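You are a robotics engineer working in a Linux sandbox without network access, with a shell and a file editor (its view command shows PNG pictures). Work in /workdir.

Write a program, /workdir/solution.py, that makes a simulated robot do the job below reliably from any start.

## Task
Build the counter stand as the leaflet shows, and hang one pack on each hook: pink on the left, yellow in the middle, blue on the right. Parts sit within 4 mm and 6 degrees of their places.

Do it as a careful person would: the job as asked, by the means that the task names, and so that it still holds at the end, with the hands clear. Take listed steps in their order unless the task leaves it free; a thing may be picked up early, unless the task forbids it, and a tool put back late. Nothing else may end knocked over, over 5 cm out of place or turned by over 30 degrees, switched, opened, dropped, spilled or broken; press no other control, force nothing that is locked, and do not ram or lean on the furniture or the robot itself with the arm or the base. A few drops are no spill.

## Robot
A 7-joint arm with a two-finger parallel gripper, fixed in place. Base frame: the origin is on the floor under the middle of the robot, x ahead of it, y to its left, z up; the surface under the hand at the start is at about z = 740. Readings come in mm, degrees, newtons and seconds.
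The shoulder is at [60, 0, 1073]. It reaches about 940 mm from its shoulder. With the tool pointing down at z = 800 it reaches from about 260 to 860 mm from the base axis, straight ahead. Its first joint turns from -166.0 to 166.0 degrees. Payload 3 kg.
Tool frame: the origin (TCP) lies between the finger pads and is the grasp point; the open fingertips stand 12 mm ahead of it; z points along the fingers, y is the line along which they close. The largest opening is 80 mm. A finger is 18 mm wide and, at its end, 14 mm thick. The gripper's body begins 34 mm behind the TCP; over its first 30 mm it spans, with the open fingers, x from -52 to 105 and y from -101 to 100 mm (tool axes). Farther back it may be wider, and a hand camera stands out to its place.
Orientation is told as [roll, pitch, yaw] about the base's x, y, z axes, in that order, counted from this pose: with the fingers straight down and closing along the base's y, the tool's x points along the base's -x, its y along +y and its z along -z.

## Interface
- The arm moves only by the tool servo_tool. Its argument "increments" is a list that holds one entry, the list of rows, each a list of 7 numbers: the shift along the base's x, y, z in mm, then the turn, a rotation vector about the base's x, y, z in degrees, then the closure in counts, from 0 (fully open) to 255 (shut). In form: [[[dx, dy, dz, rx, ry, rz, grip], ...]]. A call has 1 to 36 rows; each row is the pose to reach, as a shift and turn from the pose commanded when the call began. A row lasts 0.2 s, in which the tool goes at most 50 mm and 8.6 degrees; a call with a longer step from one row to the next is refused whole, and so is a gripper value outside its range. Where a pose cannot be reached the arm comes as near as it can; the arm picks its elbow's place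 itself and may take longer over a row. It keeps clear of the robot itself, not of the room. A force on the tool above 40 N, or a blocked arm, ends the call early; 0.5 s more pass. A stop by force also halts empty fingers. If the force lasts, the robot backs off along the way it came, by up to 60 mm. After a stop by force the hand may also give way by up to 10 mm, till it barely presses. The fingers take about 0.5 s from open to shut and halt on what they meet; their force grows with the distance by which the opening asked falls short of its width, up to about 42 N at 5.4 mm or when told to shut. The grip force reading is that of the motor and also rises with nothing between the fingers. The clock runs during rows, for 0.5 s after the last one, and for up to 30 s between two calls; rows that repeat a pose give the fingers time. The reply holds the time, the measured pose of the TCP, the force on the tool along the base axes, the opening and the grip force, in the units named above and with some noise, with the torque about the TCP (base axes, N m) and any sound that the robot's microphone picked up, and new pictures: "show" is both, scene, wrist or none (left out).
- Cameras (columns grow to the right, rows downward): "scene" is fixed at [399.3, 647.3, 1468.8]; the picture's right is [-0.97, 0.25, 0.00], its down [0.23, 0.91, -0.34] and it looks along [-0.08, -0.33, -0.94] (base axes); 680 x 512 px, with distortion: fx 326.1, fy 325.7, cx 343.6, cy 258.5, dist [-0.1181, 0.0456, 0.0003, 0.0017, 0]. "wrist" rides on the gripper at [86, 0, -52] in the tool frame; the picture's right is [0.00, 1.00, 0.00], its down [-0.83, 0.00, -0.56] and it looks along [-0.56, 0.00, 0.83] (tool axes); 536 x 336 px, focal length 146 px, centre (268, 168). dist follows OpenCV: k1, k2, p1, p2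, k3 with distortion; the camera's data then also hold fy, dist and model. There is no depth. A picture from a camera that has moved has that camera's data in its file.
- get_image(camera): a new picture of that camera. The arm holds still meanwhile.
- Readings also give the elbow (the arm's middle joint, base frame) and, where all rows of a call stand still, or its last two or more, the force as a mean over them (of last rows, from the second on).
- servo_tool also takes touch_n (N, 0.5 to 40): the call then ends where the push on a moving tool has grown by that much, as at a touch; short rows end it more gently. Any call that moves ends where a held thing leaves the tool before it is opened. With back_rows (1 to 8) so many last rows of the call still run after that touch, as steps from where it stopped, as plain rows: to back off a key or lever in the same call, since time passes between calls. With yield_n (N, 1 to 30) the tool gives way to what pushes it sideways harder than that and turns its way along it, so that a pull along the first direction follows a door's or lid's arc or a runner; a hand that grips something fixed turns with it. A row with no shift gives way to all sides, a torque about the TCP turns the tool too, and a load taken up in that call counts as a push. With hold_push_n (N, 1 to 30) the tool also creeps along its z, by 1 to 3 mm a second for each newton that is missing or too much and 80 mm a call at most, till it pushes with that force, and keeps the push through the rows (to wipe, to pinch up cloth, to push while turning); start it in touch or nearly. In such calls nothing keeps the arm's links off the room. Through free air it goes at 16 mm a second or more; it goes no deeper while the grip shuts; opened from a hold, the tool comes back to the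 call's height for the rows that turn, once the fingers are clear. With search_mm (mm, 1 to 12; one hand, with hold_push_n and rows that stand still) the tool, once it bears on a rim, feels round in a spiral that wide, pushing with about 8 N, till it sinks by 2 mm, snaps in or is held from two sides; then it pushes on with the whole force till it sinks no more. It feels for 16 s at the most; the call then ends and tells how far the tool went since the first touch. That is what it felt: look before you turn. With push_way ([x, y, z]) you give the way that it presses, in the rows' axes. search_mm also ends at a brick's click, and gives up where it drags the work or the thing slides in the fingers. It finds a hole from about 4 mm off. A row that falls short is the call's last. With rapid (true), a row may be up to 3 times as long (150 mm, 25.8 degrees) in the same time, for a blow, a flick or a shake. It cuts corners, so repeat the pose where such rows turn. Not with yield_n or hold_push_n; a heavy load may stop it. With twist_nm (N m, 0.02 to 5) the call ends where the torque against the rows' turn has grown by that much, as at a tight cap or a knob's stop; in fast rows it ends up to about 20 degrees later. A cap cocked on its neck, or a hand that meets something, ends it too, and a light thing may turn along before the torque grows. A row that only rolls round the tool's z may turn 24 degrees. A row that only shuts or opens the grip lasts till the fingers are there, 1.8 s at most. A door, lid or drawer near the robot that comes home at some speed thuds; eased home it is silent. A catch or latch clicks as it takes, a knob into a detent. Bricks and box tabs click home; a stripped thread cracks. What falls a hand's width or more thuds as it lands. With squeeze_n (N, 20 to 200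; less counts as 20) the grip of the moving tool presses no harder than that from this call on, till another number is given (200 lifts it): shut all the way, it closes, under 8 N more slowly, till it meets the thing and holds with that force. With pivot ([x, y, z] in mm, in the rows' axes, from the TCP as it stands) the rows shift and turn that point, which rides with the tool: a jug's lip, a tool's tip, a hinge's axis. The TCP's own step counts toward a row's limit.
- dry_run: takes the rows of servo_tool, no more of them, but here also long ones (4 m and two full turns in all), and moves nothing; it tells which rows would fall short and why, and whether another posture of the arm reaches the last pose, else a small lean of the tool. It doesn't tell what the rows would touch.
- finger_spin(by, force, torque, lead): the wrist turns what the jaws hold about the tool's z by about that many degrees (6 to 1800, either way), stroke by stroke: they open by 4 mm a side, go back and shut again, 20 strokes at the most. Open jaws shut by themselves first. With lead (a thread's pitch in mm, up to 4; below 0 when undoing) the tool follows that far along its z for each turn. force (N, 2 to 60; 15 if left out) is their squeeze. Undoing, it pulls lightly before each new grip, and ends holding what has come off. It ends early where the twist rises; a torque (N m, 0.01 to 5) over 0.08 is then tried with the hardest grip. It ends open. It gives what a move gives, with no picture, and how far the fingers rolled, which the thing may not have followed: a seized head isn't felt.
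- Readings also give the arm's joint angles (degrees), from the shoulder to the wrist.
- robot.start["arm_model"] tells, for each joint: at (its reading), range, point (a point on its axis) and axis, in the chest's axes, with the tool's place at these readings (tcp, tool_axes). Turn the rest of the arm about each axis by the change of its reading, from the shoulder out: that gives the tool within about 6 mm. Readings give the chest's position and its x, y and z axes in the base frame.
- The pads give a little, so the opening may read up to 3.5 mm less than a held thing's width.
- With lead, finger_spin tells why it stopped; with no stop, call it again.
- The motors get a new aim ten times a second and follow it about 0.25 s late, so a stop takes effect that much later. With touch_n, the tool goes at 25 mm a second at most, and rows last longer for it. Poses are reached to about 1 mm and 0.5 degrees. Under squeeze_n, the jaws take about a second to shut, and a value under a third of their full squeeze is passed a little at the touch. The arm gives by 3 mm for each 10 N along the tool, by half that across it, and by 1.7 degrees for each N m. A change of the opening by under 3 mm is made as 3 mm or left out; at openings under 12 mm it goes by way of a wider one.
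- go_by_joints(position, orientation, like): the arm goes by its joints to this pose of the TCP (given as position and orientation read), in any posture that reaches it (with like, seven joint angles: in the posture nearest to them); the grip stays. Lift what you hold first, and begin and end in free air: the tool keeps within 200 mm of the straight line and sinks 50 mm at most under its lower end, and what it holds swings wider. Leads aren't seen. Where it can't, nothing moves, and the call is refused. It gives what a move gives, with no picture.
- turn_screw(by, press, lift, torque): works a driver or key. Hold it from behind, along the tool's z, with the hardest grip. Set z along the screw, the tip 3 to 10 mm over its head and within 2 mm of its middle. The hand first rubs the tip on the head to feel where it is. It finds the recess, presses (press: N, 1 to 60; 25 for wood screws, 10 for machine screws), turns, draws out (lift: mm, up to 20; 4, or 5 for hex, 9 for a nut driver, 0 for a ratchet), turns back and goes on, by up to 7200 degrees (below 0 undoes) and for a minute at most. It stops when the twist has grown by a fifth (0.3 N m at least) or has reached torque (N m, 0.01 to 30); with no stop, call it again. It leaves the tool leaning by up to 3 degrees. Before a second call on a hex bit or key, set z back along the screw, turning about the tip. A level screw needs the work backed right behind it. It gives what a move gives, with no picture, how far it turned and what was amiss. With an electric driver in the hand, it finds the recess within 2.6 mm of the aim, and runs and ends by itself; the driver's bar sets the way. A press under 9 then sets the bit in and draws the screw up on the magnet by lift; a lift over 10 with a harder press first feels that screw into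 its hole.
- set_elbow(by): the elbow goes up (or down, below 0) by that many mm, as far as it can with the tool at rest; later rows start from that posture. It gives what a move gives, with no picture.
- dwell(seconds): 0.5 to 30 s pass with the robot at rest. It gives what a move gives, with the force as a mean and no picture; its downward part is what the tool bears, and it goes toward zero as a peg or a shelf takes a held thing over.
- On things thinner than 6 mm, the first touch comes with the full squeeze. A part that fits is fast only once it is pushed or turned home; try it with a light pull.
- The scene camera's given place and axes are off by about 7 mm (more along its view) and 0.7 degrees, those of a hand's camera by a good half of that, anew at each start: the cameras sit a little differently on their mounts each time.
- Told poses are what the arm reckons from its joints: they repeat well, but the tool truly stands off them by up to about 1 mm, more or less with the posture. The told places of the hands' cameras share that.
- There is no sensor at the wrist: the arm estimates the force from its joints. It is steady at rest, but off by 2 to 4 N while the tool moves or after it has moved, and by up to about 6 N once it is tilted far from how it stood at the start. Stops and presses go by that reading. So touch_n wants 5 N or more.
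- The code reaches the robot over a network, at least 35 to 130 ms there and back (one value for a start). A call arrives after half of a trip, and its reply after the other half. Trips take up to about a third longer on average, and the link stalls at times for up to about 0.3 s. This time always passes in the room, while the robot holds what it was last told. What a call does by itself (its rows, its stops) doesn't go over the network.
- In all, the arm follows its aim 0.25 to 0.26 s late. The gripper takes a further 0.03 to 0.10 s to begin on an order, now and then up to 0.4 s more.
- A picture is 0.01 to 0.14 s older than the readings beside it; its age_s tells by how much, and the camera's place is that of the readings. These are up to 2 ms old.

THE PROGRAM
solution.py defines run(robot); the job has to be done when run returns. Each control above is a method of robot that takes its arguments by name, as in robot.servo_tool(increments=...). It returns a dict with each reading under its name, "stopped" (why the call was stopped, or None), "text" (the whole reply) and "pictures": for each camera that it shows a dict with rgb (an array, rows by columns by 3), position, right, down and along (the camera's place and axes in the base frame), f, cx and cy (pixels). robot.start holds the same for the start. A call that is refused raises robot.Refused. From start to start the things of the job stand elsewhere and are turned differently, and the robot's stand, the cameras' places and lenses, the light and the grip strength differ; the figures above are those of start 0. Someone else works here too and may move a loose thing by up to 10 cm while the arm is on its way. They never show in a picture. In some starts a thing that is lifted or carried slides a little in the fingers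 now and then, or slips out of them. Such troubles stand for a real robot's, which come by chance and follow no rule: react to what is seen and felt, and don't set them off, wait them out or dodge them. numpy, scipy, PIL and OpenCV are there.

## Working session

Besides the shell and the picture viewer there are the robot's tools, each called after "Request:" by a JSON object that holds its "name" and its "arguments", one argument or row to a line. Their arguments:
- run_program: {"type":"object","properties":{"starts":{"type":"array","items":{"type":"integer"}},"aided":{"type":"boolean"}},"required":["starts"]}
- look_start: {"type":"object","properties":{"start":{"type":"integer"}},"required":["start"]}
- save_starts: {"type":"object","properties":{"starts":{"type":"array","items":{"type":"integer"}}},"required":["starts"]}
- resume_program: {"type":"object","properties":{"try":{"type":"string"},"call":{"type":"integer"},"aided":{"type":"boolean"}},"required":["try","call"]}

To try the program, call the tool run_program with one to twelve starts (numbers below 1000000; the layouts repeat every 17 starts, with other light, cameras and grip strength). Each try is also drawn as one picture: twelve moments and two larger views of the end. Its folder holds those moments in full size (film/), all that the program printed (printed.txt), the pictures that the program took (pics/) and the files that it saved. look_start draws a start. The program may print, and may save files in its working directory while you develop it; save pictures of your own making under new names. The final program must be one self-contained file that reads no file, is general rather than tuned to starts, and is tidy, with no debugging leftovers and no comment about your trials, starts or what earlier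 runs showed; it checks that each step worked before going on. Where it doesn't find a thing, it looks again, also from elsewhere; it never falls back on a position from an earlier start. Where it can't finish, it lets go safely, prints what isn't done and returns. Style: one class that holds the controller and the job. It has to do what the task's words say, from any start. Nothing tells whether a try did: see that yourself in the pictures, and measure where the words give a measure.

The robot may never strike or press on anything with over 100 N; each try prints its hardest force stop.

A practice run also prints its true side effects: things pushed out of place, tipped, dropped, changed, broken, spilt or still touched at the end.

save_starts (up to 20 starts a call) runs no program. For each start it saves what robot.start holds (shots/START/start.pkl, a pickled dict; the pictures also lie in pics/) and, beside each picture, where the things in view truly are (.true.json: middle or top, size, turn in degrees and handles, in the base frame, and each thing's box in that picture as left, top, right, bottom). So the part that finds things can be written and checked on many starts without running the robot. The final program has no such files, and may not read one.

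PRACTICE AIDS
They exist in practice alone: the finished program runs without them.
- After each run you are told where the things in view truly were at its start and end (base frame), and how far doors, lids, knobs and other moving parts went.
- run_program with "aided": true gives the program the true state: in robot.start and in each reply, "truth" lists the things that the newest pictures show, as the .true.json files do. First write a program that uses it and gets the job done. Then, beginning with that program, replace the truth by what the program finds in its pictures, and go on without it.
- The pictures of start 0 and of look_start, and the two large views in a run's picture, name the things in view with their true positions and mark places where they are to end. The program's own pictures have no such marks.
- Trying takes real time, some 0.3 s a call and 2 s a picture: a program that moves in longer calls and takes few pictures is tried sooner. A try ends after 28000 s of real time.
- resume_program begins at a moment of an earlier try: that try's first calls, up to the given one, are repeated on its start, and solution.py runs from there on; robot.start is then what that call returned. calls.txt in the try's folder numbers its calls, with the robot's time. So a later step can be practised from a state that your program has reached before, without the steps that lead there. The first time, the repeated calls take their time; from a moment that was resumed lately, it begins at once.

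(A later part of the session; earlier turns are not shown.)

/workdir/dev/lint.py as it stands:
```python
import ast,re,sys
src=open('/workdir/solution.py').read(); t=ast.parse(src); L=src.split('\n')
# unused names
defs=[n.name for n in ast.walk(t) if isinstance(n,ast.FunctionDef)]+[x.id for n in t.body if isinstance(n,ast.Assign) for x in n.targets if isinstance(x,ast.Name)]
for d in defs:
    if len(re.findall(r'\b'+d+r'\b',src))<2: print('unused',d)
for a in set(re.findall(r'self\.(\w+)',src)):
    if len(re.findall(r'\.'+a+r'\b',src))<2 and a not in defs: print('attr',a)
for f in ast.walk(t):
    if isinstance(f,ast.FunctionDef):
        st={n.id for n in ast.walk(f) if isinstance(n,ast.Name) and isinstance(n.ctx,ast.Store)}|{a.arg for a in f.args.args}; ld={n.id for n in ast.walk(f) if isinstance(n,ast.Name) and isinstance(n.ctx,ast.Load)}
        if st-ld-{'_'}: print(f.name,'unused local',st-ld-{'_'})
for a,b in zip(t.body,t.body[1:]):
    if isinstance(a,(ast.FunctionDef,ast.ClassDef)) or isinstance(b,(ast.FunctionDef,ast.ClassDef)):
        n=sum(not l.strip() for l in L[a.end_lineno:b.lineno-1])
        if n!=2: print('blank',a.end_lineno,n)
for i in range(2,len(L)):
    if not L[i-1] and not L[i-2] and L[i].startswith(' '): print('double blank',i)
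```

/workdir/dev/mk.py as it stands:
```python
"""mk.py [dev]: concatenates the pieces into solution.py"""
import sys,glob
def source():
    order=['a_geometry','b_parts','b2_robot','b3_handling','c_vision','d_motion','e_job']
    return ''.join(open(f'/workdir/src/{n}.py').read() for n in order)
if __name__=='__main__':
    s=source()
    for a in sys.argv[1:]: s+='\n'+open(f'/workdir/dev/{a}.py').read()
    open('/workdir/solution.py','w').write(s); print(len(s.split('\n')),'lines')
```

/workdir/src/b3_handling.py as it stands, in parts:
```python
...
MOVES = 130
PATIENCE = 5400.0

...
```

Request:
{"name": "run_program", "arguments": {
  "starts": [1010,1011]
}}

```text
start 1010: the program ran to its end; ended at 5790 s after 2315 calls; force stops 0; side effects: none; picture: runs/036_start1010/film.png
truly, at the start (base frame, mm): stand upright middle [778.0, 282.0, 890.0], turned -45.0 degrees; stand upright middle [834.0, 226.0, 890.0], turned -45.0 degrees; notched bar middle [340.0, 531.0, 759.0], turned 45.0 degrees; display hook middle [692.0, 233.0, 781.0], turned -45.0 degrees; hair clip pack middle [652.0, 58.0, 794.0], turned -45.0 degrees; display hook middle [721.0, 204.0, 781.0], turned -45.0 degrees; hair band pack middle [709.0, 1.0, 794.0], turned -45.0 degrees; display hook middle [749.0, 176.0, 781.0], turned -45.0 degrees; hair pin pack middle [595.0, 114.0, 794.0], turned -45.0 degrees; notched bar middle [305.0, 566.0, 759.0], turned 45.0 degrees; display hook middle [777.0, 148.0, 781.0], turned -45.0 degrees; hair clip pack middle [750.0, 42.0, 794.0], turned -45.0 degrees; display hook middle [806.0, 119.0, 781.0], turned -45.0 degrees; hair band pack middle [636.0, 155.0, 794.0], turned -45.0 degrees; display hook middle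 [834.0, 91.0, 781.0], turned -45.0 degrees; hair pin pack middle [693.0, 99.0, 794.0], turned -45.0 degrees
truly, at the end (base frame, mm): stand upright middle [455.0, 511.0, 896.0], turned -45.0 degrees; stand upright middle [653.0, 313.0, 896.0], turned -45.0 degrees; notched bar middle [549.0, 409.0, 858.0], turned -45.0 degrees; display hook middle [524.0, 382.0, 776.0], turned -27.0 degrees; hair clip pack middle [652.0, 58.0, 794.0], turned -45.0 degrees; display hook middle [526.0, 371.0, 772.0], turned -59.0 degrees; hair band pack middle [709.0, 1.0, 794.0], turned -45.0 degrees; display hook middle [590.0, 329.0, 862.0], turned -45.0 degrees; hair pin pack middle [595.0, 114.0, 794.0], turned -45.0 degrees; notched bar middle [548.0, 407.0, 980.0], turned -45.0 degrees; display hook middle [470.0, 450.0, 862.0], turned -45.0 degrees; hair clip pack middle [467.0, 445.0, 808.0], turned -45.0 degrees; display hook middle [482.0, 416.0, 763.0], turned -128.0 degrees; hair band pack middle [636.0, 155.0, 794.0], turned -45.0 degrees; display hook middle [511.0, 421.0, 763.0], turned -122.0 degrees; hair pin pack middle [587.0, 324.0, 808.0], turned -45.0 degrees
Not done: hook, yellow pack, hook, hook, hook, blue pack, pink pack, yellow pack, header.
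real 4538 cpu 1554 calls 2316 #206 the hook slipped out of the fingers #602 the hook is no longer in its place #917 no hook can be taken #1011 no hook can be taken #1178 no hook can be taken #1283 no hook can be taken #1419 no hook can be taken #1711 no hook can be taken

start 1011: the program ran to its end; ended at 5749 s after 2207 calls; force stops 1, the hardest at 40 N; side effects: none; picture: runs/036_start1011/film.png
truly, at the start (base frame, mm): stand upright middle [672.0, 247.0, 890.0], turned -45.0 degrees; stand upright middle [728.0, 191.0, 890.0], turned -45.0 degrees; notched bar middle [234.0, 496.0, 759.0], turned 45.0 degrees; display hook middle [586.0, 197.0, 781.0], turned -45.0 degrees; hair clip pack middle [546.0, 23.0, 794.0], turned -45.0 degrees; display hook middle [615.0, 169.0, 781.0], turned -45.0 degrees; hair band pack middle [602.0, -34.0, 794.0], turned -45.0 degrees; display hook middle [643.0, 141.0, 781.0], turned -45.0 degrees; hair pin pack middle [489.0, 79.0, 794.0], turned -45.0 degrees; notched bar middle [52.0, 669.0, 751.0], turned -137.0 degrees; display hook middle [671.0, 112.0, 781.0], turned -45.0 degrees; hair clip pack middle [643.0, 7.0, 794.0], turned -45.0 degrees; display hook middle [699.0, 84.0, 781.0], turned -45.0 degrees; hair band pack middle [530.0, 120.0, 794.0], turned -45.0 degrees; display hook middle [728.0, 56.0, 781.0], turned -45.0 degrees; hair pin pack middle [587.0, 64.0, 794.0], turned -45.0 degrees
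truly, at the end (base frame, mm): stand upright middle [349.0, 476.0, 896.0], turned -45.0 degrees; stand upright middle [547.0, 278.0, 896.0], turned -45.0 degrees; notched bar middle [443.0, 373.0, 858.0], turned -45.0 degrees; display hook middle [417.0, 362.0, 790.0], turned -56.0 degrees; hair clip pack middle [546.0, 23.0, 794.0], turned -45.0 degrees; display hook middle [424.0, 366.0, 772.0], turned -56.0 degrees; hair band pack middle [602.0, -34.0, 794.0], turned -45.0 degrees; display hook middle [484.0, 294.0, 862.0], turned -45.0 degrees; hair pin pack middle [489.0, 79.0, 794.0], turned -45.0 degrees; notched bar middle [52.0, 669.0, 751.0], turned -137.0 degrees; display hook middle [424.0, 354.0, 862.0], turned -45.0 degrees; hair clip pack middle [350.0, 472.0, 1046.0], turned 165.0 degrees; display hook middle [476.0, 387.0, 788.0], turned -40.0 degrees; hair band pack middle [421.0, 348.0, 809.0], turned -41.0 degrees; display hook middle [351.0, 403.0, 772.0], turned -40.0 degrees; hair pin pack middle [480.0, 288.0, 808.0], turned -45.0 degrees
Not done: hook, pink pack, bar, hook, hook, hook, blue pack, pink pack, yellow pack, header.
real 4898 cpu 1856 calls 2208 #501 the hook is no longer in its place #1024 there is no free way #1563 the hook is no longer in its place #1943 no hook can be taken
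```

```bash
cd /workdir/dev; python3 mk.py; grep -n '^PUT hook' -A16 ../runs/036_start1010/log.txt | cut -c1-150 | grep -v photo | head -64; for s in 1010 1011; do echo == $s; grep '^PUT\|^MISHAP\|^DOUBT' ../runs/036_start$s/log.txt | cut -c1-60 | head -24; done
```

```text
2030 lines
139:PUT hook [-12.  -85.3 122.4   0.    0.    0. ]
140-  #95 216s move [-14.3 -84.3 179.    0.  -18.8 -89.8] F [0.2, -0.5, -0.4] op 15.2 q3 -11 q4 106 q6 46
142-    gauge hook 0.77 slide [ 0.2  0.1 -1.1] [ 0.3  0.1 -0.5]  
143-    fit bar 0.80 [-12.7  -0.4 105.6  -0.    0.3  -0.1] moved [-0.4 -0.2  0.2 -0.1  0.2 -0.2] 
144-  #97 218s feel [-33.9 -85.4 178.    0.6 -18.8 -90.5] F [1.0, 0.2, -0.5] op 15.2 q3 -12 q4 111 q6 43
145-  #98 220s feel [-35.1 -85.5 149.1   0.5 -18.8 -91. ] F [1.8, 0.5, -1.0] op 15.2 q3 -12 q4 112 q6 41
146-  #99 221s feel [-32.8 -84.8 149.1   0.4 -18.8 -90.4] F [-0.6, 0.2, -1.4] op 15.2 q3 -12 q4 111 q6 41
147-  #100 223s feel [-32.  -84.7 136.7   0.8 -18.8 -90.6] F [1.3, -1.0, 0.2] op 15.2 q3 -12 q4 111 q6 39 stopped in row 5: the force on the tool chan
148-  #101 224s move [-31.9 -84.6 136.7   0.8 -18.8 -90.6] F [0.6, 0.0, 0.7] op 31.4 q3 -12 q4 111 q6 39 heard: thud
149-  #102 227s feel [-32.4 -67.6 185.7   0.8 -18.8 -90.6] F [0.5, 1.8, -1.4] op 31.4 q3 -11 q4 112 q6 44
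151-DOUBT hook [-12.7 -85.4 122.7   0.    0.    0. ]
152-    fit hook 0.13 [-12.7 -85.4 122.7   0.    0.    0. ] moved [0. 0. 0. 0. 0. 0.] 
153-LOCATE hook from call 104
154-  #104 230s move [-40.1  13.7 342.1   0.  -20.  -90. ] F [1.8, 0.8, -0.4] op 31.4 q3 -7 q4 104 q6 67
--
229:PUT hook [-12.7 -85.4 122.7   0.    0.    0. ]
230-  #165 388s move [-219.6  -15.8  170.1   -6.2    1.9  -13.2] F [1.8, 0.1, 1.0] op 15.2 q3 -5 q4 148 q6 37
231-  #166 393s move [-14.8 -79.9 179.2  -0.1 -11.9 -90. ] F [1.6, -0.7, 1.3] op 15.2 q3 -6 q4 106 q6 46
233-    gauge hook 0.80 slide [ 0.2  0.2 -0.6] [ 0.   0.6 -0.2]  
234-    fit bar 0.86 [-12.3  -0.7 105.6  -0.1   0.2  -0.2] moved [ 0.4 -0.2 -0.  -0.1 -0.1 -0.1] 
235-  #168 395s feel [-34.2 -81.1 178.3   0.  -12.4 -90.5] F [2.1, 0.0, 1.6] op 15.2 q3 -7 q4 111 q6 45
236-  #169 397s feel [-34.9 -80.8 149.    0.3 -12.7 -90.1] F [-0.4, 2.0, -0.8] op 15.2 q3 -7 q4 112 q6 41
237-  #170 398s feel [-33.  -79.6 149.    0.2 -12.7 -90.1] F [0.7, 0.9, 0.3] op 15.2 q3 -7 q4 111 q6 41
238-  #171 399s feel [-31.9 -81.  138.9   0.4 -12.7 -90.2] F [-0.3, 0.8, -0.5] op 15.2 q3 -7 q4 111 q6 40 stopped in row 5: the force on the tool chan
239-  #172 401s move [-31.8 -81.1 139.    0.4 -12.7 -90.2] F [-0.4, 0.8, -0.7] op 31.0 q3 -7 q4 111 q6 40
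240-  #173 404s feel [-32.1 -69.3 190.    0.4 -12.7 -90.2] F [0.6, -0.5, 0.1] op 31.0 q3 -6 q4 111 q6 46
242-DOUBT hook [-12.5 -85.6 122.7   0.    0.    0. ]
243-    fit hook 0.09 [-12.5 -85.6 122.7   0.    0.    0. ] moved [0. 0. 0. 0. 0. 0.] 
244-LOCATE hook from call 175
245-  #175 406s move [-39.7  13.3 342.2   0.  -20.1 -90. ] F [-0.4, 0.4, -0.5] op 31.0 q3 -4 q4 104 q6 67
--
391:PUT hook [-12.5 -85.6 122.7   0.    0.    0. ]
392-  #297 715s move [-62.5 -85.6 151.    0.1 -57.1  -0. ] F [-1.7, 1.2, 1.6] op 7.6 q3 -31 q4 127 q6 30
393-  #298 716s set_elbow [-62.5 -85.6 151.1   0.1 -57.1  -0. ] F [-1.5, 1.1, 1.5] op 7.6 q3 -31 q4 127 q6 30 out of reach, approached as far as the a
395-    gauge hook 0.60 slide [ 2.8 -0.2  2. ] [0.  0.4 0. ]  
396-    fit bar 0.81 [-12.2   0.7 105.5  -0.    0.    0. ] moved [ 0.2  1.3 -0.1  0.1 -0.2  0.2] 
397-  #300 718s feel [-82.1 -84.4 153.5   0.1 -57.1  -0. ] F [-2.0, 0.7, 0.1] op 7.6 q3 -32 q4 131 q6 30
398-  #301 720s feel [-82.3 -83.9 124.8   0.1 -57.1  -0. ] F [-0.4, 1.3, 1.1] op 7.6 q3 -31 q4 131 q6 34
399-  #302 721s feel [-80.3 -83.9 124.8   0.1 -57.6  -0. ] F [-0.5, 0.0, 1.2] op 7.6 q3 -31 q4 131 q6 35
400-  #303 723s feel [-79.7 -84.2 108.8  -0.  -57.1   0.1] F [-0.5, -0.6, 1.6] op 7.6 q3 -31 q4 130 q6 36
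401-  #304 726s feel [-80.2 -84.7  79.1   0.1 -57.1  -0. ] F [-1.9, 1.1, 0.3] op 7.6 q3 -30 q4 129 q6 39
402-  #305 730s move [-82.2 -84.  153.5   0.1 -57.6  -0. ] F [-1.5, 0.1, -1.1] op 7.6 q3 -32 q4 131 q6 31
404-    gauge hook 0.62 slide [-0.1 -0.   0.1] [-0.   0.1 -0. ]  
405-    fit bar 0.78 [-12.1   0.7 105.5  -0.    0.3   0.1] moved [ 0.1 -0.  -0.  -0.   0.2  0.1] 
406-  #307 731s feel [-62.1 -83.7 153.8   0.1 -57.6  -0. ] F [-1.2, 0.1, 0.5] op 7.6 q3 -31 q4 128 q6 30
407-  #308 733s feel [-62.  -83.8 124.8  -0.9 -57.1   0.8] F [-2.0, -1.0, 0.9] op 7.6 q3 -31 q4 127 q6 33
--
423:PUT hook [-12.2  85.7 122.4   0.    0.    0. ]
424-  #321 769s move [-14.2  85.4 178.5  -0.2 -19.2  90.2] F [0.6, -0.1, -0.4] op 15.2 q3 -36 q4 105 q6 59
425-  #322 770s set_elbow [-14.4  85.7 178.6  -0.2 -19.1  90.3] F [1.5, -2.2, -1.5] op 15.2 q3 -31 q4 105 q6 57 out of reach, approached as far as the
427-    gauge hook 0.76 slide [ 0.3 -0.4 -1.5] [-0.4  0.6  0.1]  
428-    fit bar 0.80 [-11.7   0.6 105.5  -0.    0.8   0.3] moved [ 0.3 -0.  -0.  -0.   0.5  0.1] 
429-  #324 772s feel [-33.8  86.2 177.8  -0.2 -19.7  90.2] F [-0.4, -2.3, 0.3] op 15.2 q3 -31 q4 110 q6 55
430-  #325 774s feel [-35.   86.9 147.9  -0.5 -19.4  90. ] F [1.6, -0.6, -1.4] op 15.2 q3 -29 q4 111 q6 52
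431-  #326 775s feel [-31.9  85.9 148.2  -0.5 -19.4  90. ] F [1.1, -1.7, 0.1] op 15.2 q3 -29 q4 110 q6 52
432-  #327 776s feel [-31.6  86.9 136.9  -0.5 -19.9  90.5] F [1.4, -2.2, 1.0] op 15.2 q3 -28 q4 110 q6 52 stopped in row 5: the force on the tool chan
433-  #328 778s move [-31.7  86.8 137.   -0.5 -19.9  90.5] F [2.1, -2.5, -0.6] op 31.4 q3 -28 q4 110 q6 52 heard: thud
434-  #329 781s feel [-31.9  69.  185.9  -0.5 -19.9  90.5] F [0.8, -0.9, -1.2] op 31.4 q3 -29 q4 109 q6 56
436-    fit hook 0.26 [-11.6  86.1 122.8   0.   -1.2  -0.3] moved [ 0.2  0.5  0.4  0.  -1.2 -0.3] 
437-TAKE hook [ -10.6 -265.    38.8    0.    -1.9    0. ] tool [ -11.  -265.    52.8   -2.    12.    89.6] w 15.1 roll 0 cost 1.1  
438-  #331 787s move [ -12.8 -254.2  103.1   -2.    11.7   89.6] F [0.0, 0.0, -0.1] op 31.4 q3 -27 q4 94 q6 39
439-  #332 788s set_elbow [ -12.6 -254.   103.2   -1.9   11.8   89.7] F [-0.2, -0.8, -1.8] op 31.4 q3 -20 q4 94 q6 38 out of reach, approached as far 
--
446:PUT hook [-11.5   0.6 122.5   0.    0.    0. ]
== 1010
PUT upright [  0.  140.   14.3   0.    0.    0. ]
PUT upright [   0.  -140.    14.3    0.     0.     0. ]
PUT strip [-99.   0.  16.   0.   0.   0.]
PUT bar [-12.3  -0.2 105.3   0.    0.    0. ]
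PUT hook [-12.  -85.3 122.4   0.    0.    0. ]
DOUBT hook [-12.7 -85.4 122.7   0.    0.    0. ]
DOUBT hook [-223.1  -12.8   16.    -0.6    0.2 -120.1]
PUT hook [-12.7 -85.4 122.7   0.    0.    0. ]
DOUBT hook [-12.5 -85.6 122.7   0.    0.    0. ]
MISHAP the hook slipped out of the fingers
DOUBT hook [-208.2    7.2    5.7 -103.9   89.8   16.1]
PUT hook [-12.5 -85.6 122.7   0.    0.    0. ]
PUT hook [-12.2  85.7 122.4   0.    0.    0. ]
PUT hook [-11.5   0.6 122.5   0.    0.    0. ]
DOUBT hook [-12.2   0.5 122.4   0.    0.    0. ]
PUT hook [-12.2   0.5 122.4   0.    0.    0. ]
DOUBT hook [-12.1   0.2 122.5   0.    0.    0. ]
DOUBT hook [-27.4 111.2  28.7   0.2   0.6  24.2]
DOUBT hook [-30.5 108.8  28.7   0.4   0.6  25.9]
PUT hook [-12.1   0.2 122.5   0.    0.    0. ]
DOUBT hook [-12.2   0.1 122.5   0.    0.    0. ]
DOUBT hook [-35.2 127.8  21.3 -91.8   0.3  14.7]
DOUBT hook [ -33.4  126.5   22.9 -107.7   -9.8   10.9]
PUT hook [-12.2   0.1 122.5   0.    0.    0. ]
== 1011
PUT upright [  0.  140.   14.3   0.    0.    0. ]
PUT upright [   0.  -140.    14.3    0.     0.     0. ]
PUT strip [-99.   0.  16.   0.   0.   0.]
PUT bar [-12.3   0.2 105.7   0.    0.    0. ]
PUT hook [-12.3 -84.5 123.1   0.    0.    0. ]
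DOUBT hook [-12.2 -84.5 123.2   0.    0.    0. ]
DOUBT hook [-31.8 -84.7  29.7   0.4   0.2   0.3]
PUT hook [-12.2 -84.5 123.2   0.    0.    0. ]
PUT hook [-12.6  85.3 122.9   0.    0.    0. ]
DOUBT hook [-11.9  84.9 122.4   0.    0.    0. ]
DOUBT hook [-223.2   32.4   15.7   -0.5    0.7  119.7]
PUT hook [-11.9  84.9 122.4   0.    0.    0. ]
DOUBT hook [-12.   85.9 123.1   0.    0.    0. ]
DOUBT hook [-25.6  89.2  29.9  -0.4   0.1  -3.4]
DOUBT hook [-27.4  91.7  26.3   1.7   3.5  -3.8]
DOUBT hook [-223.2   33.3   16.9   -0.3    0.2  119.9]
PUT hook [-12.   85.9 123.1   0.    0.    0. ]
PUT hook [-12.3   0.9 123.1   0.    0.    0. ]
DOUBT hook [-12.    1.6 123.    0.    0.    0. ]
PUT hook [-12.    1.6 123.    0.    0.    0. ]
DOUBT hook [-12.    1.3 123.2   0.    0.    0. ]
PUT hook [-12.    1.3 123.2   0.    0.    0. ]
PUT blue [-46.  -84.1  24.6   0.    0.    0. ]
PUT pink [-47.1  85.7  24.5   0.    0.    0. ]
```

```bash
cd /workdir/dev; sed -i 's/^PATIENCE = 5400.0/PATIENCE = 3600.0/' ../src/b3_handling.py; python3 mk.py; python3 lint.py; awk 'length>120' ../solution.py; grep -n 'PATIENCE\|tries.insert\|Logged' ../solution.py; tail -4 ../solution.py; cp ../solution.py clean_v3.py; md5sum ../solution.py
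```

```text
2030 lines
unused run
unused __init__
599:PATIENCE = 3600.0
2018:                if self._attempt(self._advance) and self.inspected or self.reply["clock"] > PATIENCE:


def run(robot):
    StandBuilder(robot).build()
77bfa1236958b99c3303d63f59537158  ../solution.py
```

Request:
{"name": "run_program", "arguments": {
  "starts": [1012,1013,1014,1015,1016,1017,1018]
}}

```text
start 1012: the program ran to its end; ended at 733 s after 327 calls; force stops 0; side effects: none; picture: runs/037_start1012/film.png
truly, at the start (base frame, mm): stand upright middle [778.0, 353.0, 890.0], turned -45.0 degrees; stand upright middle [834.0, 297.0, 890.0], turned -45.0 degrees; notched bar middle [333.0, 549.0, 751.0], turned 43.0 degrees; display hook middle [692.0, 303.0, 781.0], turned -45.0 degrees; hair clip pack middle [652.0, 129.0, 794.0], turned -45.0 degrees; display hook middle [721.0, 275.0, 781.0], turned -45.0 degrees; hair band pack middle [709.0, 72.0, 794.0], turned -45.0 degrees; display hook middle [749.0, 247.0, 781.0], turned -45.0 degrees; hair pin pack middle [595.0, 185.0, 794.0], turned -45.0 degrees; notched bar middle [122.0, 777.0, 751.0], turned -131.0 degrees; display hook middle [777.0, 219.0, 781.0], turned -45.0 degrees; hair clip pack middle [750.0, 113.0, 794.0], turned -45.0 degrees; display hook middle [805.0, 190.0, 781.0], turned -45.0 degrees; hair band pack middle [636.0, 226.0, 794.0], turned -45.0 degrees; display hook middle [834.0, 162.0, 781.0], turned -45.0 degrees; hair pin pack middle [693.0, 170.0, 794.0], turned -45.0 degrees
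truly, at the end (base frame, mm): stand upright middle [455.0, 582.0, 896.0], turned -45.0 degrees; stand upright middle [653.0, 384.0, 896.0], turned -45.0 degrees; notched bar middle [550.0, 479.0, 858.0], turned -45.0 degrees; display hook middle [469.0, 519.0, 984.0], turned -45.0 degrees; hair clip pack middle [464.0, 514.0, 930.0], turned -45.0 degrees; display hook middle [471.0, 519.0, 862.0], turned -45.0 degrees; hair band pack middle [525.0, 455.0, 930.0], turned -45.0 degrees; display hook middle [591.0, 399.0, 862.0], turned -45.0 degrees; hair pin pack middle [586.0, 395.0, 930.0], turned -45.0 degrees; notched bar middle [548.0, 478.0, 980.0], turned 135.0 degrees; display hook middle [530.0, 459.0, 862.0], turned -45.0 degrees; hair clip pack middle [467.0, 517.0, 808.0], turned -45.0 degrees; display hook middle [589.0, 399.0, 984.0], turned -45.0 degrees; hair band pack middle [527.0, 457.0, 808.0], turned -46.0 degrees; display hook middle [529.0, 459.0, 984.0], turned -45.0 degrees; hair pin pack middle [588.0, 395.0, 808.0], turned -45.0 degrees
The stand is built and the packs hang on their hooks.

start 1013: the program ran to its end; ended at 779 s after 350 calls; force stops 0; side effects: none; picture: runs/037_start1013/film.png
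truly, at the start (base frame, mm): stand upright middle [742.0, 247.0, 890.0], turned -45.0 degrees; stand upright middle [799.0, 191.0, 890.0], turned -45.0 degrees; notched bar middle [327.0, 285.0, 755.0], turned -41.0 degrees; display hook middle [657.0, 197.0, 781.0], turned -45.0 degrees; hair clip pack middle [617.0, 23.0, 794.0], turned -45.0 degrees; display hook middle [685.0, 169.0, 781.0], turned -45.0 degrees; hair band pack middle [673.0, -34.0, 794.0], turned -45.0 degrees; display hook middle [714.0, 141.0, 781.0], turned -45.0 degrees; hair pin pack middle [560.0, 79.0, 794.0], turned -45.0 degrees; notched bar middle [111.0, 655.0, 751.0], turned -137.0 degrees; display hook middle [742.0, 113.0, 781.0], turned -45.0 degrees; hair clip pack middle [714.0, 7.0, 794.0], turned -45.0 degrees; display hook middle [770.0, 84.0, 781.0], turned -45.0 degrees; hair band pack middle [601.0, 120.0, 794.0], turned -45.0 degrees; display hook middle [798.0, 56.0, 781.0], turned -45.0 degrees; hair pin pack middle [658.0, 64.0, 794.0], turned -45.0 degrees
truly, at the end (base frame, mm): stand upright middle [419.0, 476.0, 896.0], turned -45.0 degrees; stand upright middle [617.0, 278.0, 896.0], turned -45.0 degrees; notched bar middle [514.0, 371.0, 980.0], turned -45.0 degrees; display hook middle [495.0, 351.0, 984.0], turned -45.0 degrees; hair clip pack middle [430.0, 408.0, 930.0], turned -46.0 degrees; display hook middle [496.0, 353.0, 862.0], turned -45.0 degrees; hair band pack middle [491.0, 347.0, 930.0], turned -44.0 degrees; display hook middle [556.0, 292.0, 862.0], turned -45.0 degrees; hair pin pack middle [552.0, 288.0, 930.0], turned -45.0 degrees; notched bar middle [515.0, 372.0, 858.0], turned 135.0 degrees; display hook middle [436.0, 413.0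, 862.0], turned -45.0 degrees; hair clip pack middle [431.0, 409.0, 808.0], turned -45.0 degrees; display hook middle [435.0, 411.0, 984.0], turned -45.0 degrees; hair band pack middle [492.0, 349.0, 808.0], turned -45.0 degrees; display hook middle [555.0, 291.0, 984.0], turned -45.0 degrees; hair pin pack middle [553.0, 288.0, 808.0], turned -45.0 degrees
The stand is built and the packs hang on their hooks.

start 1014: the program ran to its end; ended at 1026 s after 445 calls; force stops 0; side effects: none; picture: runs/037_start1014/film.png
truly, at the start (base frame, mm): stand upright middle [742.0, 176.0, 890.0], turned -45.0 degrees; stand upright middle [799.0, 120.0, 890.0], turned -45.0 degrees; notched bar middle [305.0, 425.0, 759.0], turned 45.0 degrees; display hook middle [657.0, 127.0, 781.0], turned -45.0 degrees; hair clip pack middle [617.0, -48.0, 794.0], turned -45.0 degrees; display hook middle [685.0, 98.0, 781.0], turned -45.0 degrees; hair band pack middle [673.0, -105.0, 794.0], turned -45.0 degrees; display hook middle [714.0, 70.0, 781.0], turned -45.0 degrees; hair pin pack middle [560.0, 8.0, 794.0], turned -45.0 degrees; notched bar middle [270.0, 460.0, 759.0], turned 45.0 degrees; display hook middle [742.0, 42.0, 781.0], turned -45.0 degrees; hair clip pack middle [714.0, -64.0, 794.0], turned -45.0 degrees; display hook middle [770.0, 13.0, 781.0], turned -45.0 degrees; hair band pack middle [601.0, 49.0, 794.0], turned -45.0 degrees; display hook middle [798.0, -15.0, 781.0], turned -45.0 degrees; hair pin pack middle [658.0, -7.0, 794.0], turned -45.0 degrees
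truly, at the end (base frame, mm): stand upright middle [419.0, 405.0, 896.0], turned -45.0 degrees; stand upright middle [617.0, 207.0, 896.0], turned -45.0 degrees; notched bar middle [514.0, 302.0, 858.0], turned -45.0 degrees; display hook middle [493.0, 282.0, 984.0], turned -45.0 degrees; hair clip pack middle [429.0, 339.0, 930.0], turned -45.0 degrees; display hook middle [433.0, 343.0, 984.0], turned -45.0 degrees; hair band pack middle [489.0, 279.0, 930.0], turned -45.0 degrees; display hook middle [555.0, 223.0, 862.0], turned -45.0 degrees; hair pin pack middle [550.0, 219.0, 930.0], turned -45.0 degrees; notched bar middle [513.0, 302.0, 980.0], turned -45.0 degrees; display hook middle [435.0, 343.0, 862.0], turned -45.0 degrees; hair clip pack middle [430.0, 340.0, 808.0], turned -45.0 degrees; display hook middle [495.0, 283.0, 862.0], turned -45.0 degrees; hair band pack middle [491.0, 280.0, 808.0], turned -46.0 degrees; display hook middle [553.0, 222.0, 984.0], turned -45.0 degrees; hair pin pack middle [551.0, 217.0, 808.0], turned -45.0 degrees
The stand is built and the packs hang on their hooks.

start 1015: the program ran to its end; ended at 844 s after 379 calls; force stops 0; side effects: none; picture: runs/037_start1015/film.png
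truly, at the start (base frame, mm): stand upright middle [813.0, 247.0, 890.0], turned -45.0 degrees; stand upright middle [870.0, 191.0, 890.0], turned -45.0 degrees; notched bar middle [571.0, 503.0, 756.0], turned -44.0 degrees; display hook middle [728.0, 197.0, 781.0], turned -45.0 degrees; hair clip pack middle [687.0, 23.0, 794.0], turned -45.0 degrees; display hook middle [756.0, 169.0, 781.0], turned -45.0 degrees; hair band pack middle [744.0, -34.0, 794.0], turned -45.0 degrees; display hook middle [784.0, 141.0, 781.0], turned -45.0 degrees; hair pin pack middle [631.0, 79.0, 794.0], turned -45.0 degrees; notched bar middle [340.0, 531.0, 759.0], turned 45.0 degrees; display hook middle [813.0, 113.0, 781.0], turned -45.0 degrees; hair clip pack middle [785.0, 7.0, 794.0], turned -45.0 degrees; display hook middle [841.0, 84.0, 781.0], turned -45.0 degrees; hair band pack middle [672.0, 120.0, 794.0], turned -45.0 degrees; display hook middle [869.0, 56.0, 781.0], turned -45.0 degrees; hair pin pack middle [728.0, 64.0, 794.0], turned -45.0 degrees
truly, at the end (base frame, mm): stand upright middle [490.0, 476.0, 896.0], turned -45.0 degrees; stand upright middle [688.0, 278.0, 896.0], turned -45.0 degrees; notched bar middle [585.0, 373.0, 858.0], turned -45.0 degrees; display hook middle [505.0, 412.0, 984.0], turned -45.0 degrees; hair clip pack middle [501.0, 409.0, 930.0], turned -46.0 degrees; display hook middle [505.0, 414.0, 862.0], turned -45.0 degrees; hair band pack middle [561.0, 349.0, 930.0], turned -45.0 degrees; display hook middle [626.0, 293.0, 862.0], turned -45.0 degrees; hair pin pack middle [622.0, 289.0, 930.0], turned -45.0 degrees; notched bar middle [584.0, 371.0, 980.0], turned -45.0 degrees; display hook middle [565.0, 354.0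, 862.0], turned -45.0 degrees; hair clip pack middle [500.0, 410.0, 808.0], turned -46.0 degrees; display hook middle [625.0, 292.0, 984.0], turned -45.0 degrees; hair band pack middle [561.0, 351.0, 808.0], turned -45.0 degrees; display hook middle [565.0, 352.0, 984.0], turned -45.0 degrees; hair pin pack middle [622.0, 288.0, 808.0], turned -46.0 degrees
The stand is built and the packs hang on their hooks.

start 1016: the program ran to its end; ended at 1016 s after 467 calls; force stops 0; side effects: none; picture: runs/037_start1016/film.png
truly, at the start (base frame, mm): stand upright middle [742.0, 247.0, 890.0], turned -45.0 degrees; stand upright middle [799.0, 191.0, 890.0], turned -45.0 degrees; notched bar middle [617.0, 436.0, 751.0], turned -41.0 degrees; display hook middle [657.0, 197.0, 781.0], turned -45.0 degrees; hair clip pack middle [617.0, 23.0, 794.0], turned -45.0 degrees; display hook middle [685.0, 169.0, 781.0], turned -45.0 degrees; hair band pack middle [673.0, -34.0, 794.0], turned -45.0 degrees; display hook middle [714.0, 141.0, 781.0], turned -45.0 degrees; hair pin pack middle [560.0, 79.0, 794.0], turned -45.0 degrees; notched bar middle [289.0, 508.0, 759.0], turned 46.0 degrees; display hook middle [742.0, 113.0, 781.0], turned -45.0 degrees; hair clip pack middle [714.0, 7.0, 794.0], turned -45.0 degrees; display hook middle [770.0, 84.0, 781.0], turned -45.0 degrees; hair band pack middle [601.0, 120.0, 794.0], turned -45.0 degrees; display hook middle [798.0, 56.0, 781.0], turned -45.0 degrees; hair pin pack middle [658.0, 64.0, 794.0], turned -45.0 degrees
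truly, at the end (base frame, mm): stand upright middle [419.0, 476.0, 896.0], turned -45.0 degrees; stand upright middle [617.0, 278.0, 896.0], turned -45.0 degrees; notched bar middle [514.0, 373.0, 858.0], turned -45.0 degrees; display hook middle [494.0, 352.0, 984.0], turned -45.0 degrees; hair clip pack middle [430.0, 409.0, 930.0], turned -45.0 degrees; display hook middle [495.0, 354.0, 862.0], turned -45.0 degrees; hair band pack middle [490.0, 348.0, 930.0], turned -45.0 degrees; display hook middle [555.0, 293.0, 862.0], turned -45.0 degrees; hair pin pack middle [551.0, 289.0, 930.0], turned -45.0 degrees; notched bar middle [513.0, 371.0, 980.0], turned -45.0 degrees; display hook middle [434.0, 414.0, 862.0], turned -45.0 degrees; hair clip pack middle [430.0, 410.0, 808.0], turned -45.0 degrees; display hook middle [434.0, 412.0, 984.0], turned -45.0 degrees; hair band pack middle [492.0, 351.0, 808.0], turned -45.0 degrees; display hook middle [554.0, 292.0, 984.0], turned -45.0 degrees; hair pin pack middle [552.0, 289.0, 808.0], turned 135.0 degrees
The stand is built and the packs hang on their hooks.

start 1017: the program ran to its end; ended at 959 s after 420 calls; force stops 0; side effects: none; picture: runs/037_start1017/film.png
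truly, at the start (base frame, mm): stand upright middle [672.0, 247.0, 890.0], turned -45.0 degrees; stand upright middle [728.0, 191.0, 890.0], turned -45.0 degrees; notched bar middle [293.0, 264.0, 751.0], turned -22.0 degrees; display hook middle [586.0, 197.0, 781.0], turned -45.0 degrees; hair clip pack middle [546.0, 23.0, 794.0], turned -45.0 degrees; display hook middle [615.0, 169.0, 781.0], turned -45.0 degrees; hair band pack middle [602.0, -34.0, 794.0], turned -45.0 degrees; display hook middle [643.0, 141.0, 781.0], turned -45.0 degrees; hair pin pack middle [489.0, 79.0, 794.0], turned -45.0 degrees; notched bar middle [194.0, 554.0, 759.0], turned 47.0 degrees; display hook middle [671.0, 113.0, 781.0], turned -45.0 degrees; hair clip pack middle [643.0, 7.0, 794.0], turned -45.0 degrees; display hook middle [699.0, 84.0, 781.0], turned -45.0 degrees; hair band pack middle [530.0, 120.0, 794.0], turned -45.0 degrees; display hook middle [728.0, 56.0, 781.0], turned -45.0 degrees; hair pin pack middle [587.0, 64.0, 794.0], turned -45.0 degrees
truly, at the end (base frame, mm): stand upright middle [349.0, 476.0, 896.0], turned -45.0 degrees; stand upright middle [547.0, 278.0, 896.0], turned -45.0 degrees; notched bar middle [443.0, 373.0, 858.0], turned -45.0 degrees; display hook middle [423.0, 352.0, 984.0], turned -45.0 degrees; hair clip pack middle [358.0, 409.0, 930.0], turned -45.0 degrees; display hook middle [424.0, 354.0, 862.0], turned -45.0 degrees; hair band pack middle [418.0, 349.0, 930.0], turned -45.0 degrees; display hook middle [484.0, 294.0, 862.0], turned -45.0 degrees; hair pin pack middle [480.0, 289.0, 930.0], turned -45.0 degrees; notched bar middle [442.0, 372.0, 980.0], turned -45.0 degrees; display hook middle [364.0, 414.0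, 862.0], turned -45.0 degrees; hair clip pack middle [359.0, 409.0, 808.0], turned -45.0 degrees; display hook middle [363.0, 412.0, 984.0], turned -45.0 degrees; hair band pack middle [420.0, 349.0, 808.0], turned -45.0 degrees; display hook middle [483.0, 292.0, 984.0], turned -45.0 degrees; hair pin pack middle [480.0, 290.0, 808.0], turned -45.0 degrees
The stand is built and the packs hang on their hooks.

start 1018: the program ran to its end; ended at 3152 s after 1508 calls; force stops 0; side effects: none; picture: runs/037_start1018/film.png
truly, at the start (base frame, mm): stand upright middle [813.0, 247.0, 890.0], turned -45.0 degrees; stand upright middle [870.0, 191.0, 890.0], turned -45.0 degrees; notched bar middle [376.0, 496.0, 759.0], turned 45.0 degrees; display hook middle [728.0, 197.0, 781.0], turned -45.0 degrees; hair clip pack middle [687.0, 22.0, 794.0], turned -45.0 degrees; display hook middle [756.0, 169.0, 781.0], turned -45.0 degrees; hair band pack middle [744.0, -34.0, 794.0], turned -45.0 degrees; display hook middle [784.0, 141.0, 781.0], turned -45.0 degrees; hair pin pack middle [631.0, 79.0, 794.0], turned -45.0 degrees; notched bar middle [194.0, 689.0, 751.0], turned 57.0 degrees; display hook middle [813.0, 112.0, 781.0], turned -45.0 degrees; hair clip pack middle [785.0, 7.0, 794.0], turned -45.0 degrees; display hook middle [841.0, 84.0, 781.0], turned -45.0 degrees; hair band pack middle [672.0, 120.0, 794.0], turned -45.0 degrees; display hook middle [869.0, 56.0, 781.0], turned -45.0 degrees; hair pin pack middle [728.0, 63.0, 794.0], turned -45.0 degrees
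truly, at the end (base frame, mm): stand upright middle [490.0, 476.0, 896.0], turned -45.0 degrees; stand upright middle [688.0, 278.0, 896.0], turned -45.0 degrees; notched bar middle [585.0, 373.0, 858.0], turned -45.0 degrees; display hook middle [495.0, 256.0, 749.0], turned 129.0 degrees; hair clip pack middle [687.0, 22.0, 794.0], turned -45.0 degrees; display hook middle [506.0, 413.0, 862.0], turned -45.0 degrees; hair band pack middle [744.0, -34.0, 794.0], turned -45.0 degrees; display hook middle [626.0, 293.0, 862.0], turned -45.0 degrees; hair pin pack middle [610.0, 469.0, 754.0], turned -75.0 degrees; notched bar middle [592.0, 361.0, 936.0], turned -44.0 degrees; display hook middle [566.0, 353.0, 862.0], turned -45.0 degrees; hair clip pack middle [498.0, 407.0, 807.0], turned 135.0 degrees; display hook middle [628.0, 288.0, 972.0], turned -44.0 degrees; hair band pack middle [560.0, 347.0, 808.0], turned -45.0 degrees; display hook middle [869.0, 56.0, 781.0], turned -45.0 degrees; hair pin pack middle [620.0, 286.0, 807.0], turned -45.0 degrees
Not done: bar, hook, hook, hook, blue pack, pink pack, yellow pack.
```

```bash
cd /workdir; md5sum solution.py dev/clean_v3.py; ls runs/037_start1018; cat runs/037_start1018/printed.txt | tail -20; wc -l runs/037_start1018/calls.txt
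```

```text
77bfa1236958b99c3303d63f59537158  solution.py
77bfa1236958b99c3303d63f59537158  dev/clean_v3.py
calls.txt
film
film.png
pics
printed.txt
solution.py
Not done: bar, hook, hook, hook, blue pack, pink pack, yellow pack.
1508 runs/037_start1018/calls.txt
```

View /workdir/runs/037_start1018/film.png

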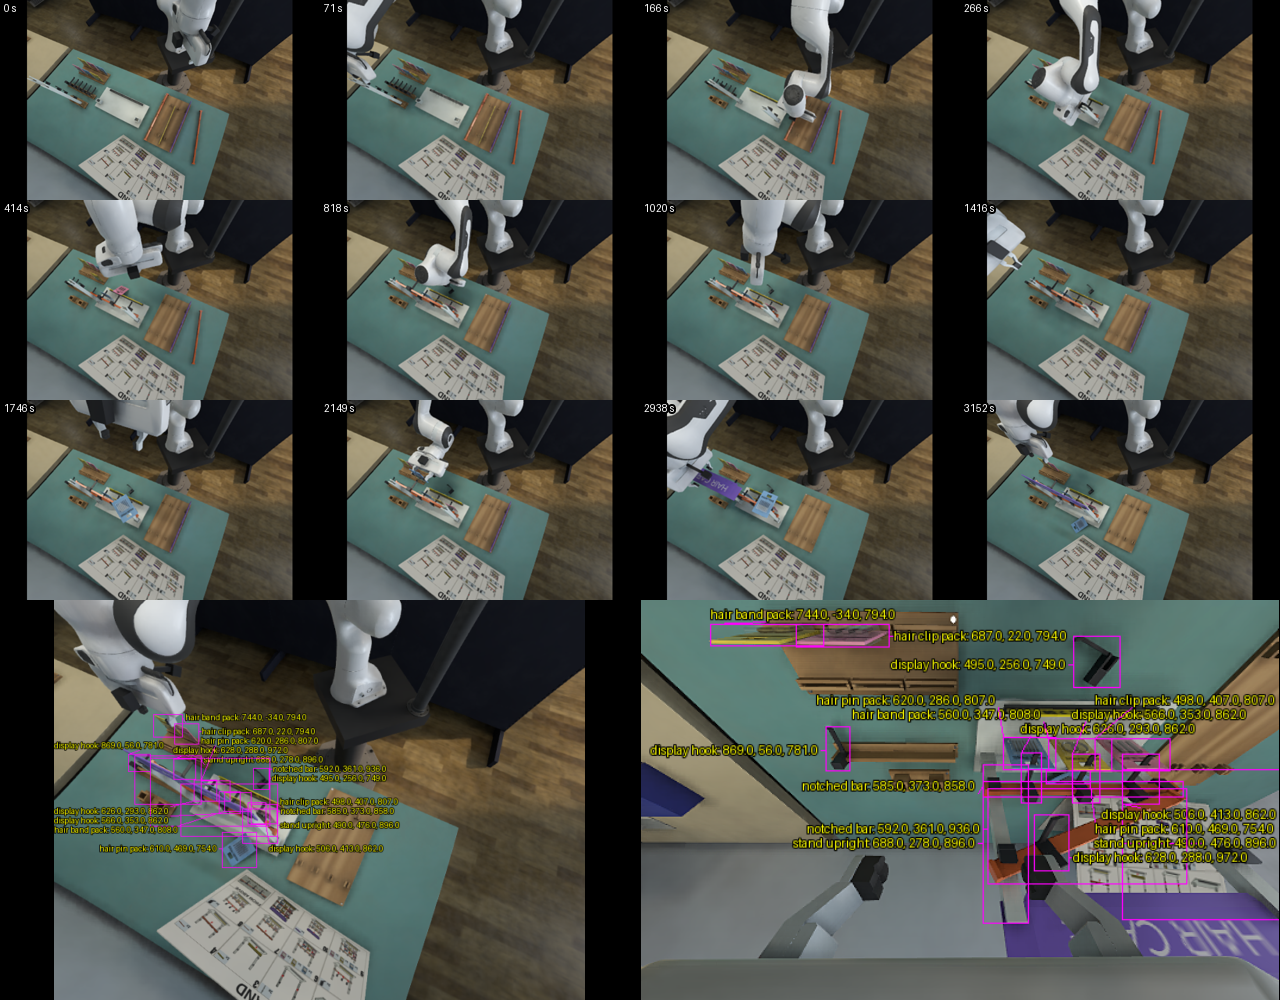

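```bash
cd /workdir; head -5 runs/037_start1018/calls.txt | cut -c1-220; awk '{print}' runs/037_start1018/calls.txt | sed -n '225,400p' | cut -c1-150; ls runs/037_start1018/pics | wc -l; ls runs/037_start1018/pics | sed -n '1,6p'; ls runs/037_start1018/film
```

```text
1 0.1 s get_image
2 0.2 s get_image
3 5.8 s servo_tool
4 6.0 s get_image
5 8.4 s servo_tool
225 520.6 s servo_tool
226 522.3 s servo_tool
227 522.4 s get_image
228 523.9 s servo_tool
229 527.5 s servo_tool
230 528.9 s servo_tool
231 531.8 s servo_tool
232 540.0 s servo_tool
233 541.0 s set_elbow
234 541.0 s get_image
235 542.2 s servo_tool
236 544.2 s servo_tool
237 546.8 s servo_tool
238 548.0 s servo_tool
239 549.4 s servo_tool
240 552.3 s servo_tool
241 552.4 s get_image
242 558.4 s servo_tool
243 560.1 s servo_tool
244 561.5 s set_elbow
245 561.6 s get_image
246 563.3 s servo_tool
247 566.9 s servo_tool
248 568.2 s servo_tool
249 571.1 s servo_tool
250 576.9 s servo_tool
251 578.1 s set_elbow
252 578.2 s get_image
253 579.4 s servo_tool
254 581.4 s servo_tool
255 584.0 s servo_tool
256 585.2 s servo_tool
257 586.6 s servo_tool
258 589.5 s servo_tool
259 589.6 s get_image
260 594.1 s servo_tool
261 594.2 s get_image
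262 595.9 s servo_tool
263 596.0 s get_image
264 602.3 s servo_tool
265 603.4 s set_elbow
266 603.4 s get_image
267 605.0 s servo_tool
268 608.6 s servo_tool
269 610.0 s servo_tool
270 612.9 s servo_tool
271 623.1 s servo_tool
272 624.1 s servo_tool
273 624.1 s get_image
274 625.2 s servo_tool
275 627.0 s servo_tool
276 628.0 s servo_tool
277 629.0 s servo_tool
278 630.0 s servo_tool
279 631.8 s servo_tool
280 634.0 s servo_tool
281 636.9 s servo_tool
282 637.0 s get_image
283 642.4 s servo_tool
284 642.5 s get_image
285 644.1 s servo_tool
286 647.7 s servo_tool
287 649.1 s servo_tool
288 652.0 s servo_tool
289 659.9 s servo_tool
290 660.0 s get_image
291 661.1 s servo_tool
292 663.0 s servo_tool
293 664.0 s servo_tool
294 665.6 s servo_tool
295 667.7 s servo_tool
296 669.1 s servo_tool
297 672.0 s servo_tool
298 672.1 s get_image
299 676.5 s servo_tool
300 676.6 s get_image
301 678.1 s servo_tool
302 681.7 s servo_tool
303 683.1 s servo_tool
304 686.0 s servo_tool
305 693.5 s servo_tool
306 693.6 s get_image
307 694.7 s servo_tool
308 696.7 s servo_tool
309 697.7 s servo_tool
310 699.3 s servo_tool
311 703.1 s servo_tool
312 706.1 s servo_tool
313 706.2 s get_image
314 707.4 s servo_tool
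315 709.4 s servo_tool
316 710.4 s servo_tool
317 711.9 s servo_tool
318 715.7 s servo_tool
319 718.7 s servo_tool
320 718.8 s get_image
321 720.0 s servo_tool
322 722.0 s servo_tool
323 723.0 s servo_tool
324 724.6 s servo_tool
325 728.4 s servo_tool
326 731.4 s servo_tool
327 731.4 s get_image
328 732.6 s servo_tool
329 734.6 s servo_tool
330 735.6 s servo_tool
331 737.1 s servo_tool
332 740.9 s servo_tool
333 743.9 s servo_tool
334 744.0 s get_image
335 745.2 s servo_tool
336 747.2 s servo_tool
337 748.2 s servo_tool
338 749.8 s servo_tool
339 753.6 s servo_tool
340 756.6 s servo_tool
341 756.7 s get_image
342 757.8 s servo_tool
343 759.8 s servo_tool
344 760.8 s servo_tool
345 762.4 s servo_tool
346 766.2 s servo_tool
347 769.2 s servo_tool
348 769.3 s get_image
349 770.6 s servo_tool
350 772.6 s servo_tool
351 773.6 s servo_tool
352 775.2 s servo_tool
353 779.0 s servo_tool
354 782.0 s servo_tool
355 782.0 s get_image
356 783.6 s servo_tool
357 785.6 s servo_tool
358 786.6 s servo_tool
359 788.2 s servo_tool
360 792.0 s servo_tool
361 795.0 s servo_tool
362 795.1 s get_image
363 796.5 s servo_tool
364 798.5 s servo_tool
365 799.5 s servo_tool
366 801.0 s servo_tool
367 804.8 s servo_tool
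368 807.8 s servo_tool
369 818.0 s servo_tool
370 823.1 s servo_tool
371 823.2 s get_image
372 826.1 s servo_tool
373 826.2 s get_image
374 830.2 s servo_tool
375 830.3 s get_image
376 835.0 s servo_tool
377 835.1 s get_image
378 838.0 s servo_tool
379 839.8 s set_elbow
380 839.9 s get_image
381 846.6 s servo_tool
382 846.7 s get_image
383 850.5 s servo_tool
384 850.5 s get_image
385 859.2 s servo_tool
386 861.8 s servo_tool
387 861.9 s get_image
388 864.0 s servo_tool
389 864.1 s get_image
390 867.4 s servo_tool
391 867.5 s get_image
392 870.4 s servo_tool
393 870.5 s get_image
394 873.0 s servo_tool
395 873.1 s get_image
396 876.4 s servo_tool
397 876.5 s get_image
398 879.8 s servo_tool
399 879.9 s get_image
400 885.5 s servo_tool
990
000_scene.json
000_scene.png
000_wrist.json
000_wrist.png
001_scene.json
001_scene.png
00_0s.png
01_71s.png
02_166s.png
03_266s.png
04_414s.png
05_818s.png
06_1020s.png
07_1416s.png
08_1746s.png
09_2149s.png
10_2938s.png
11_3152s.png
```

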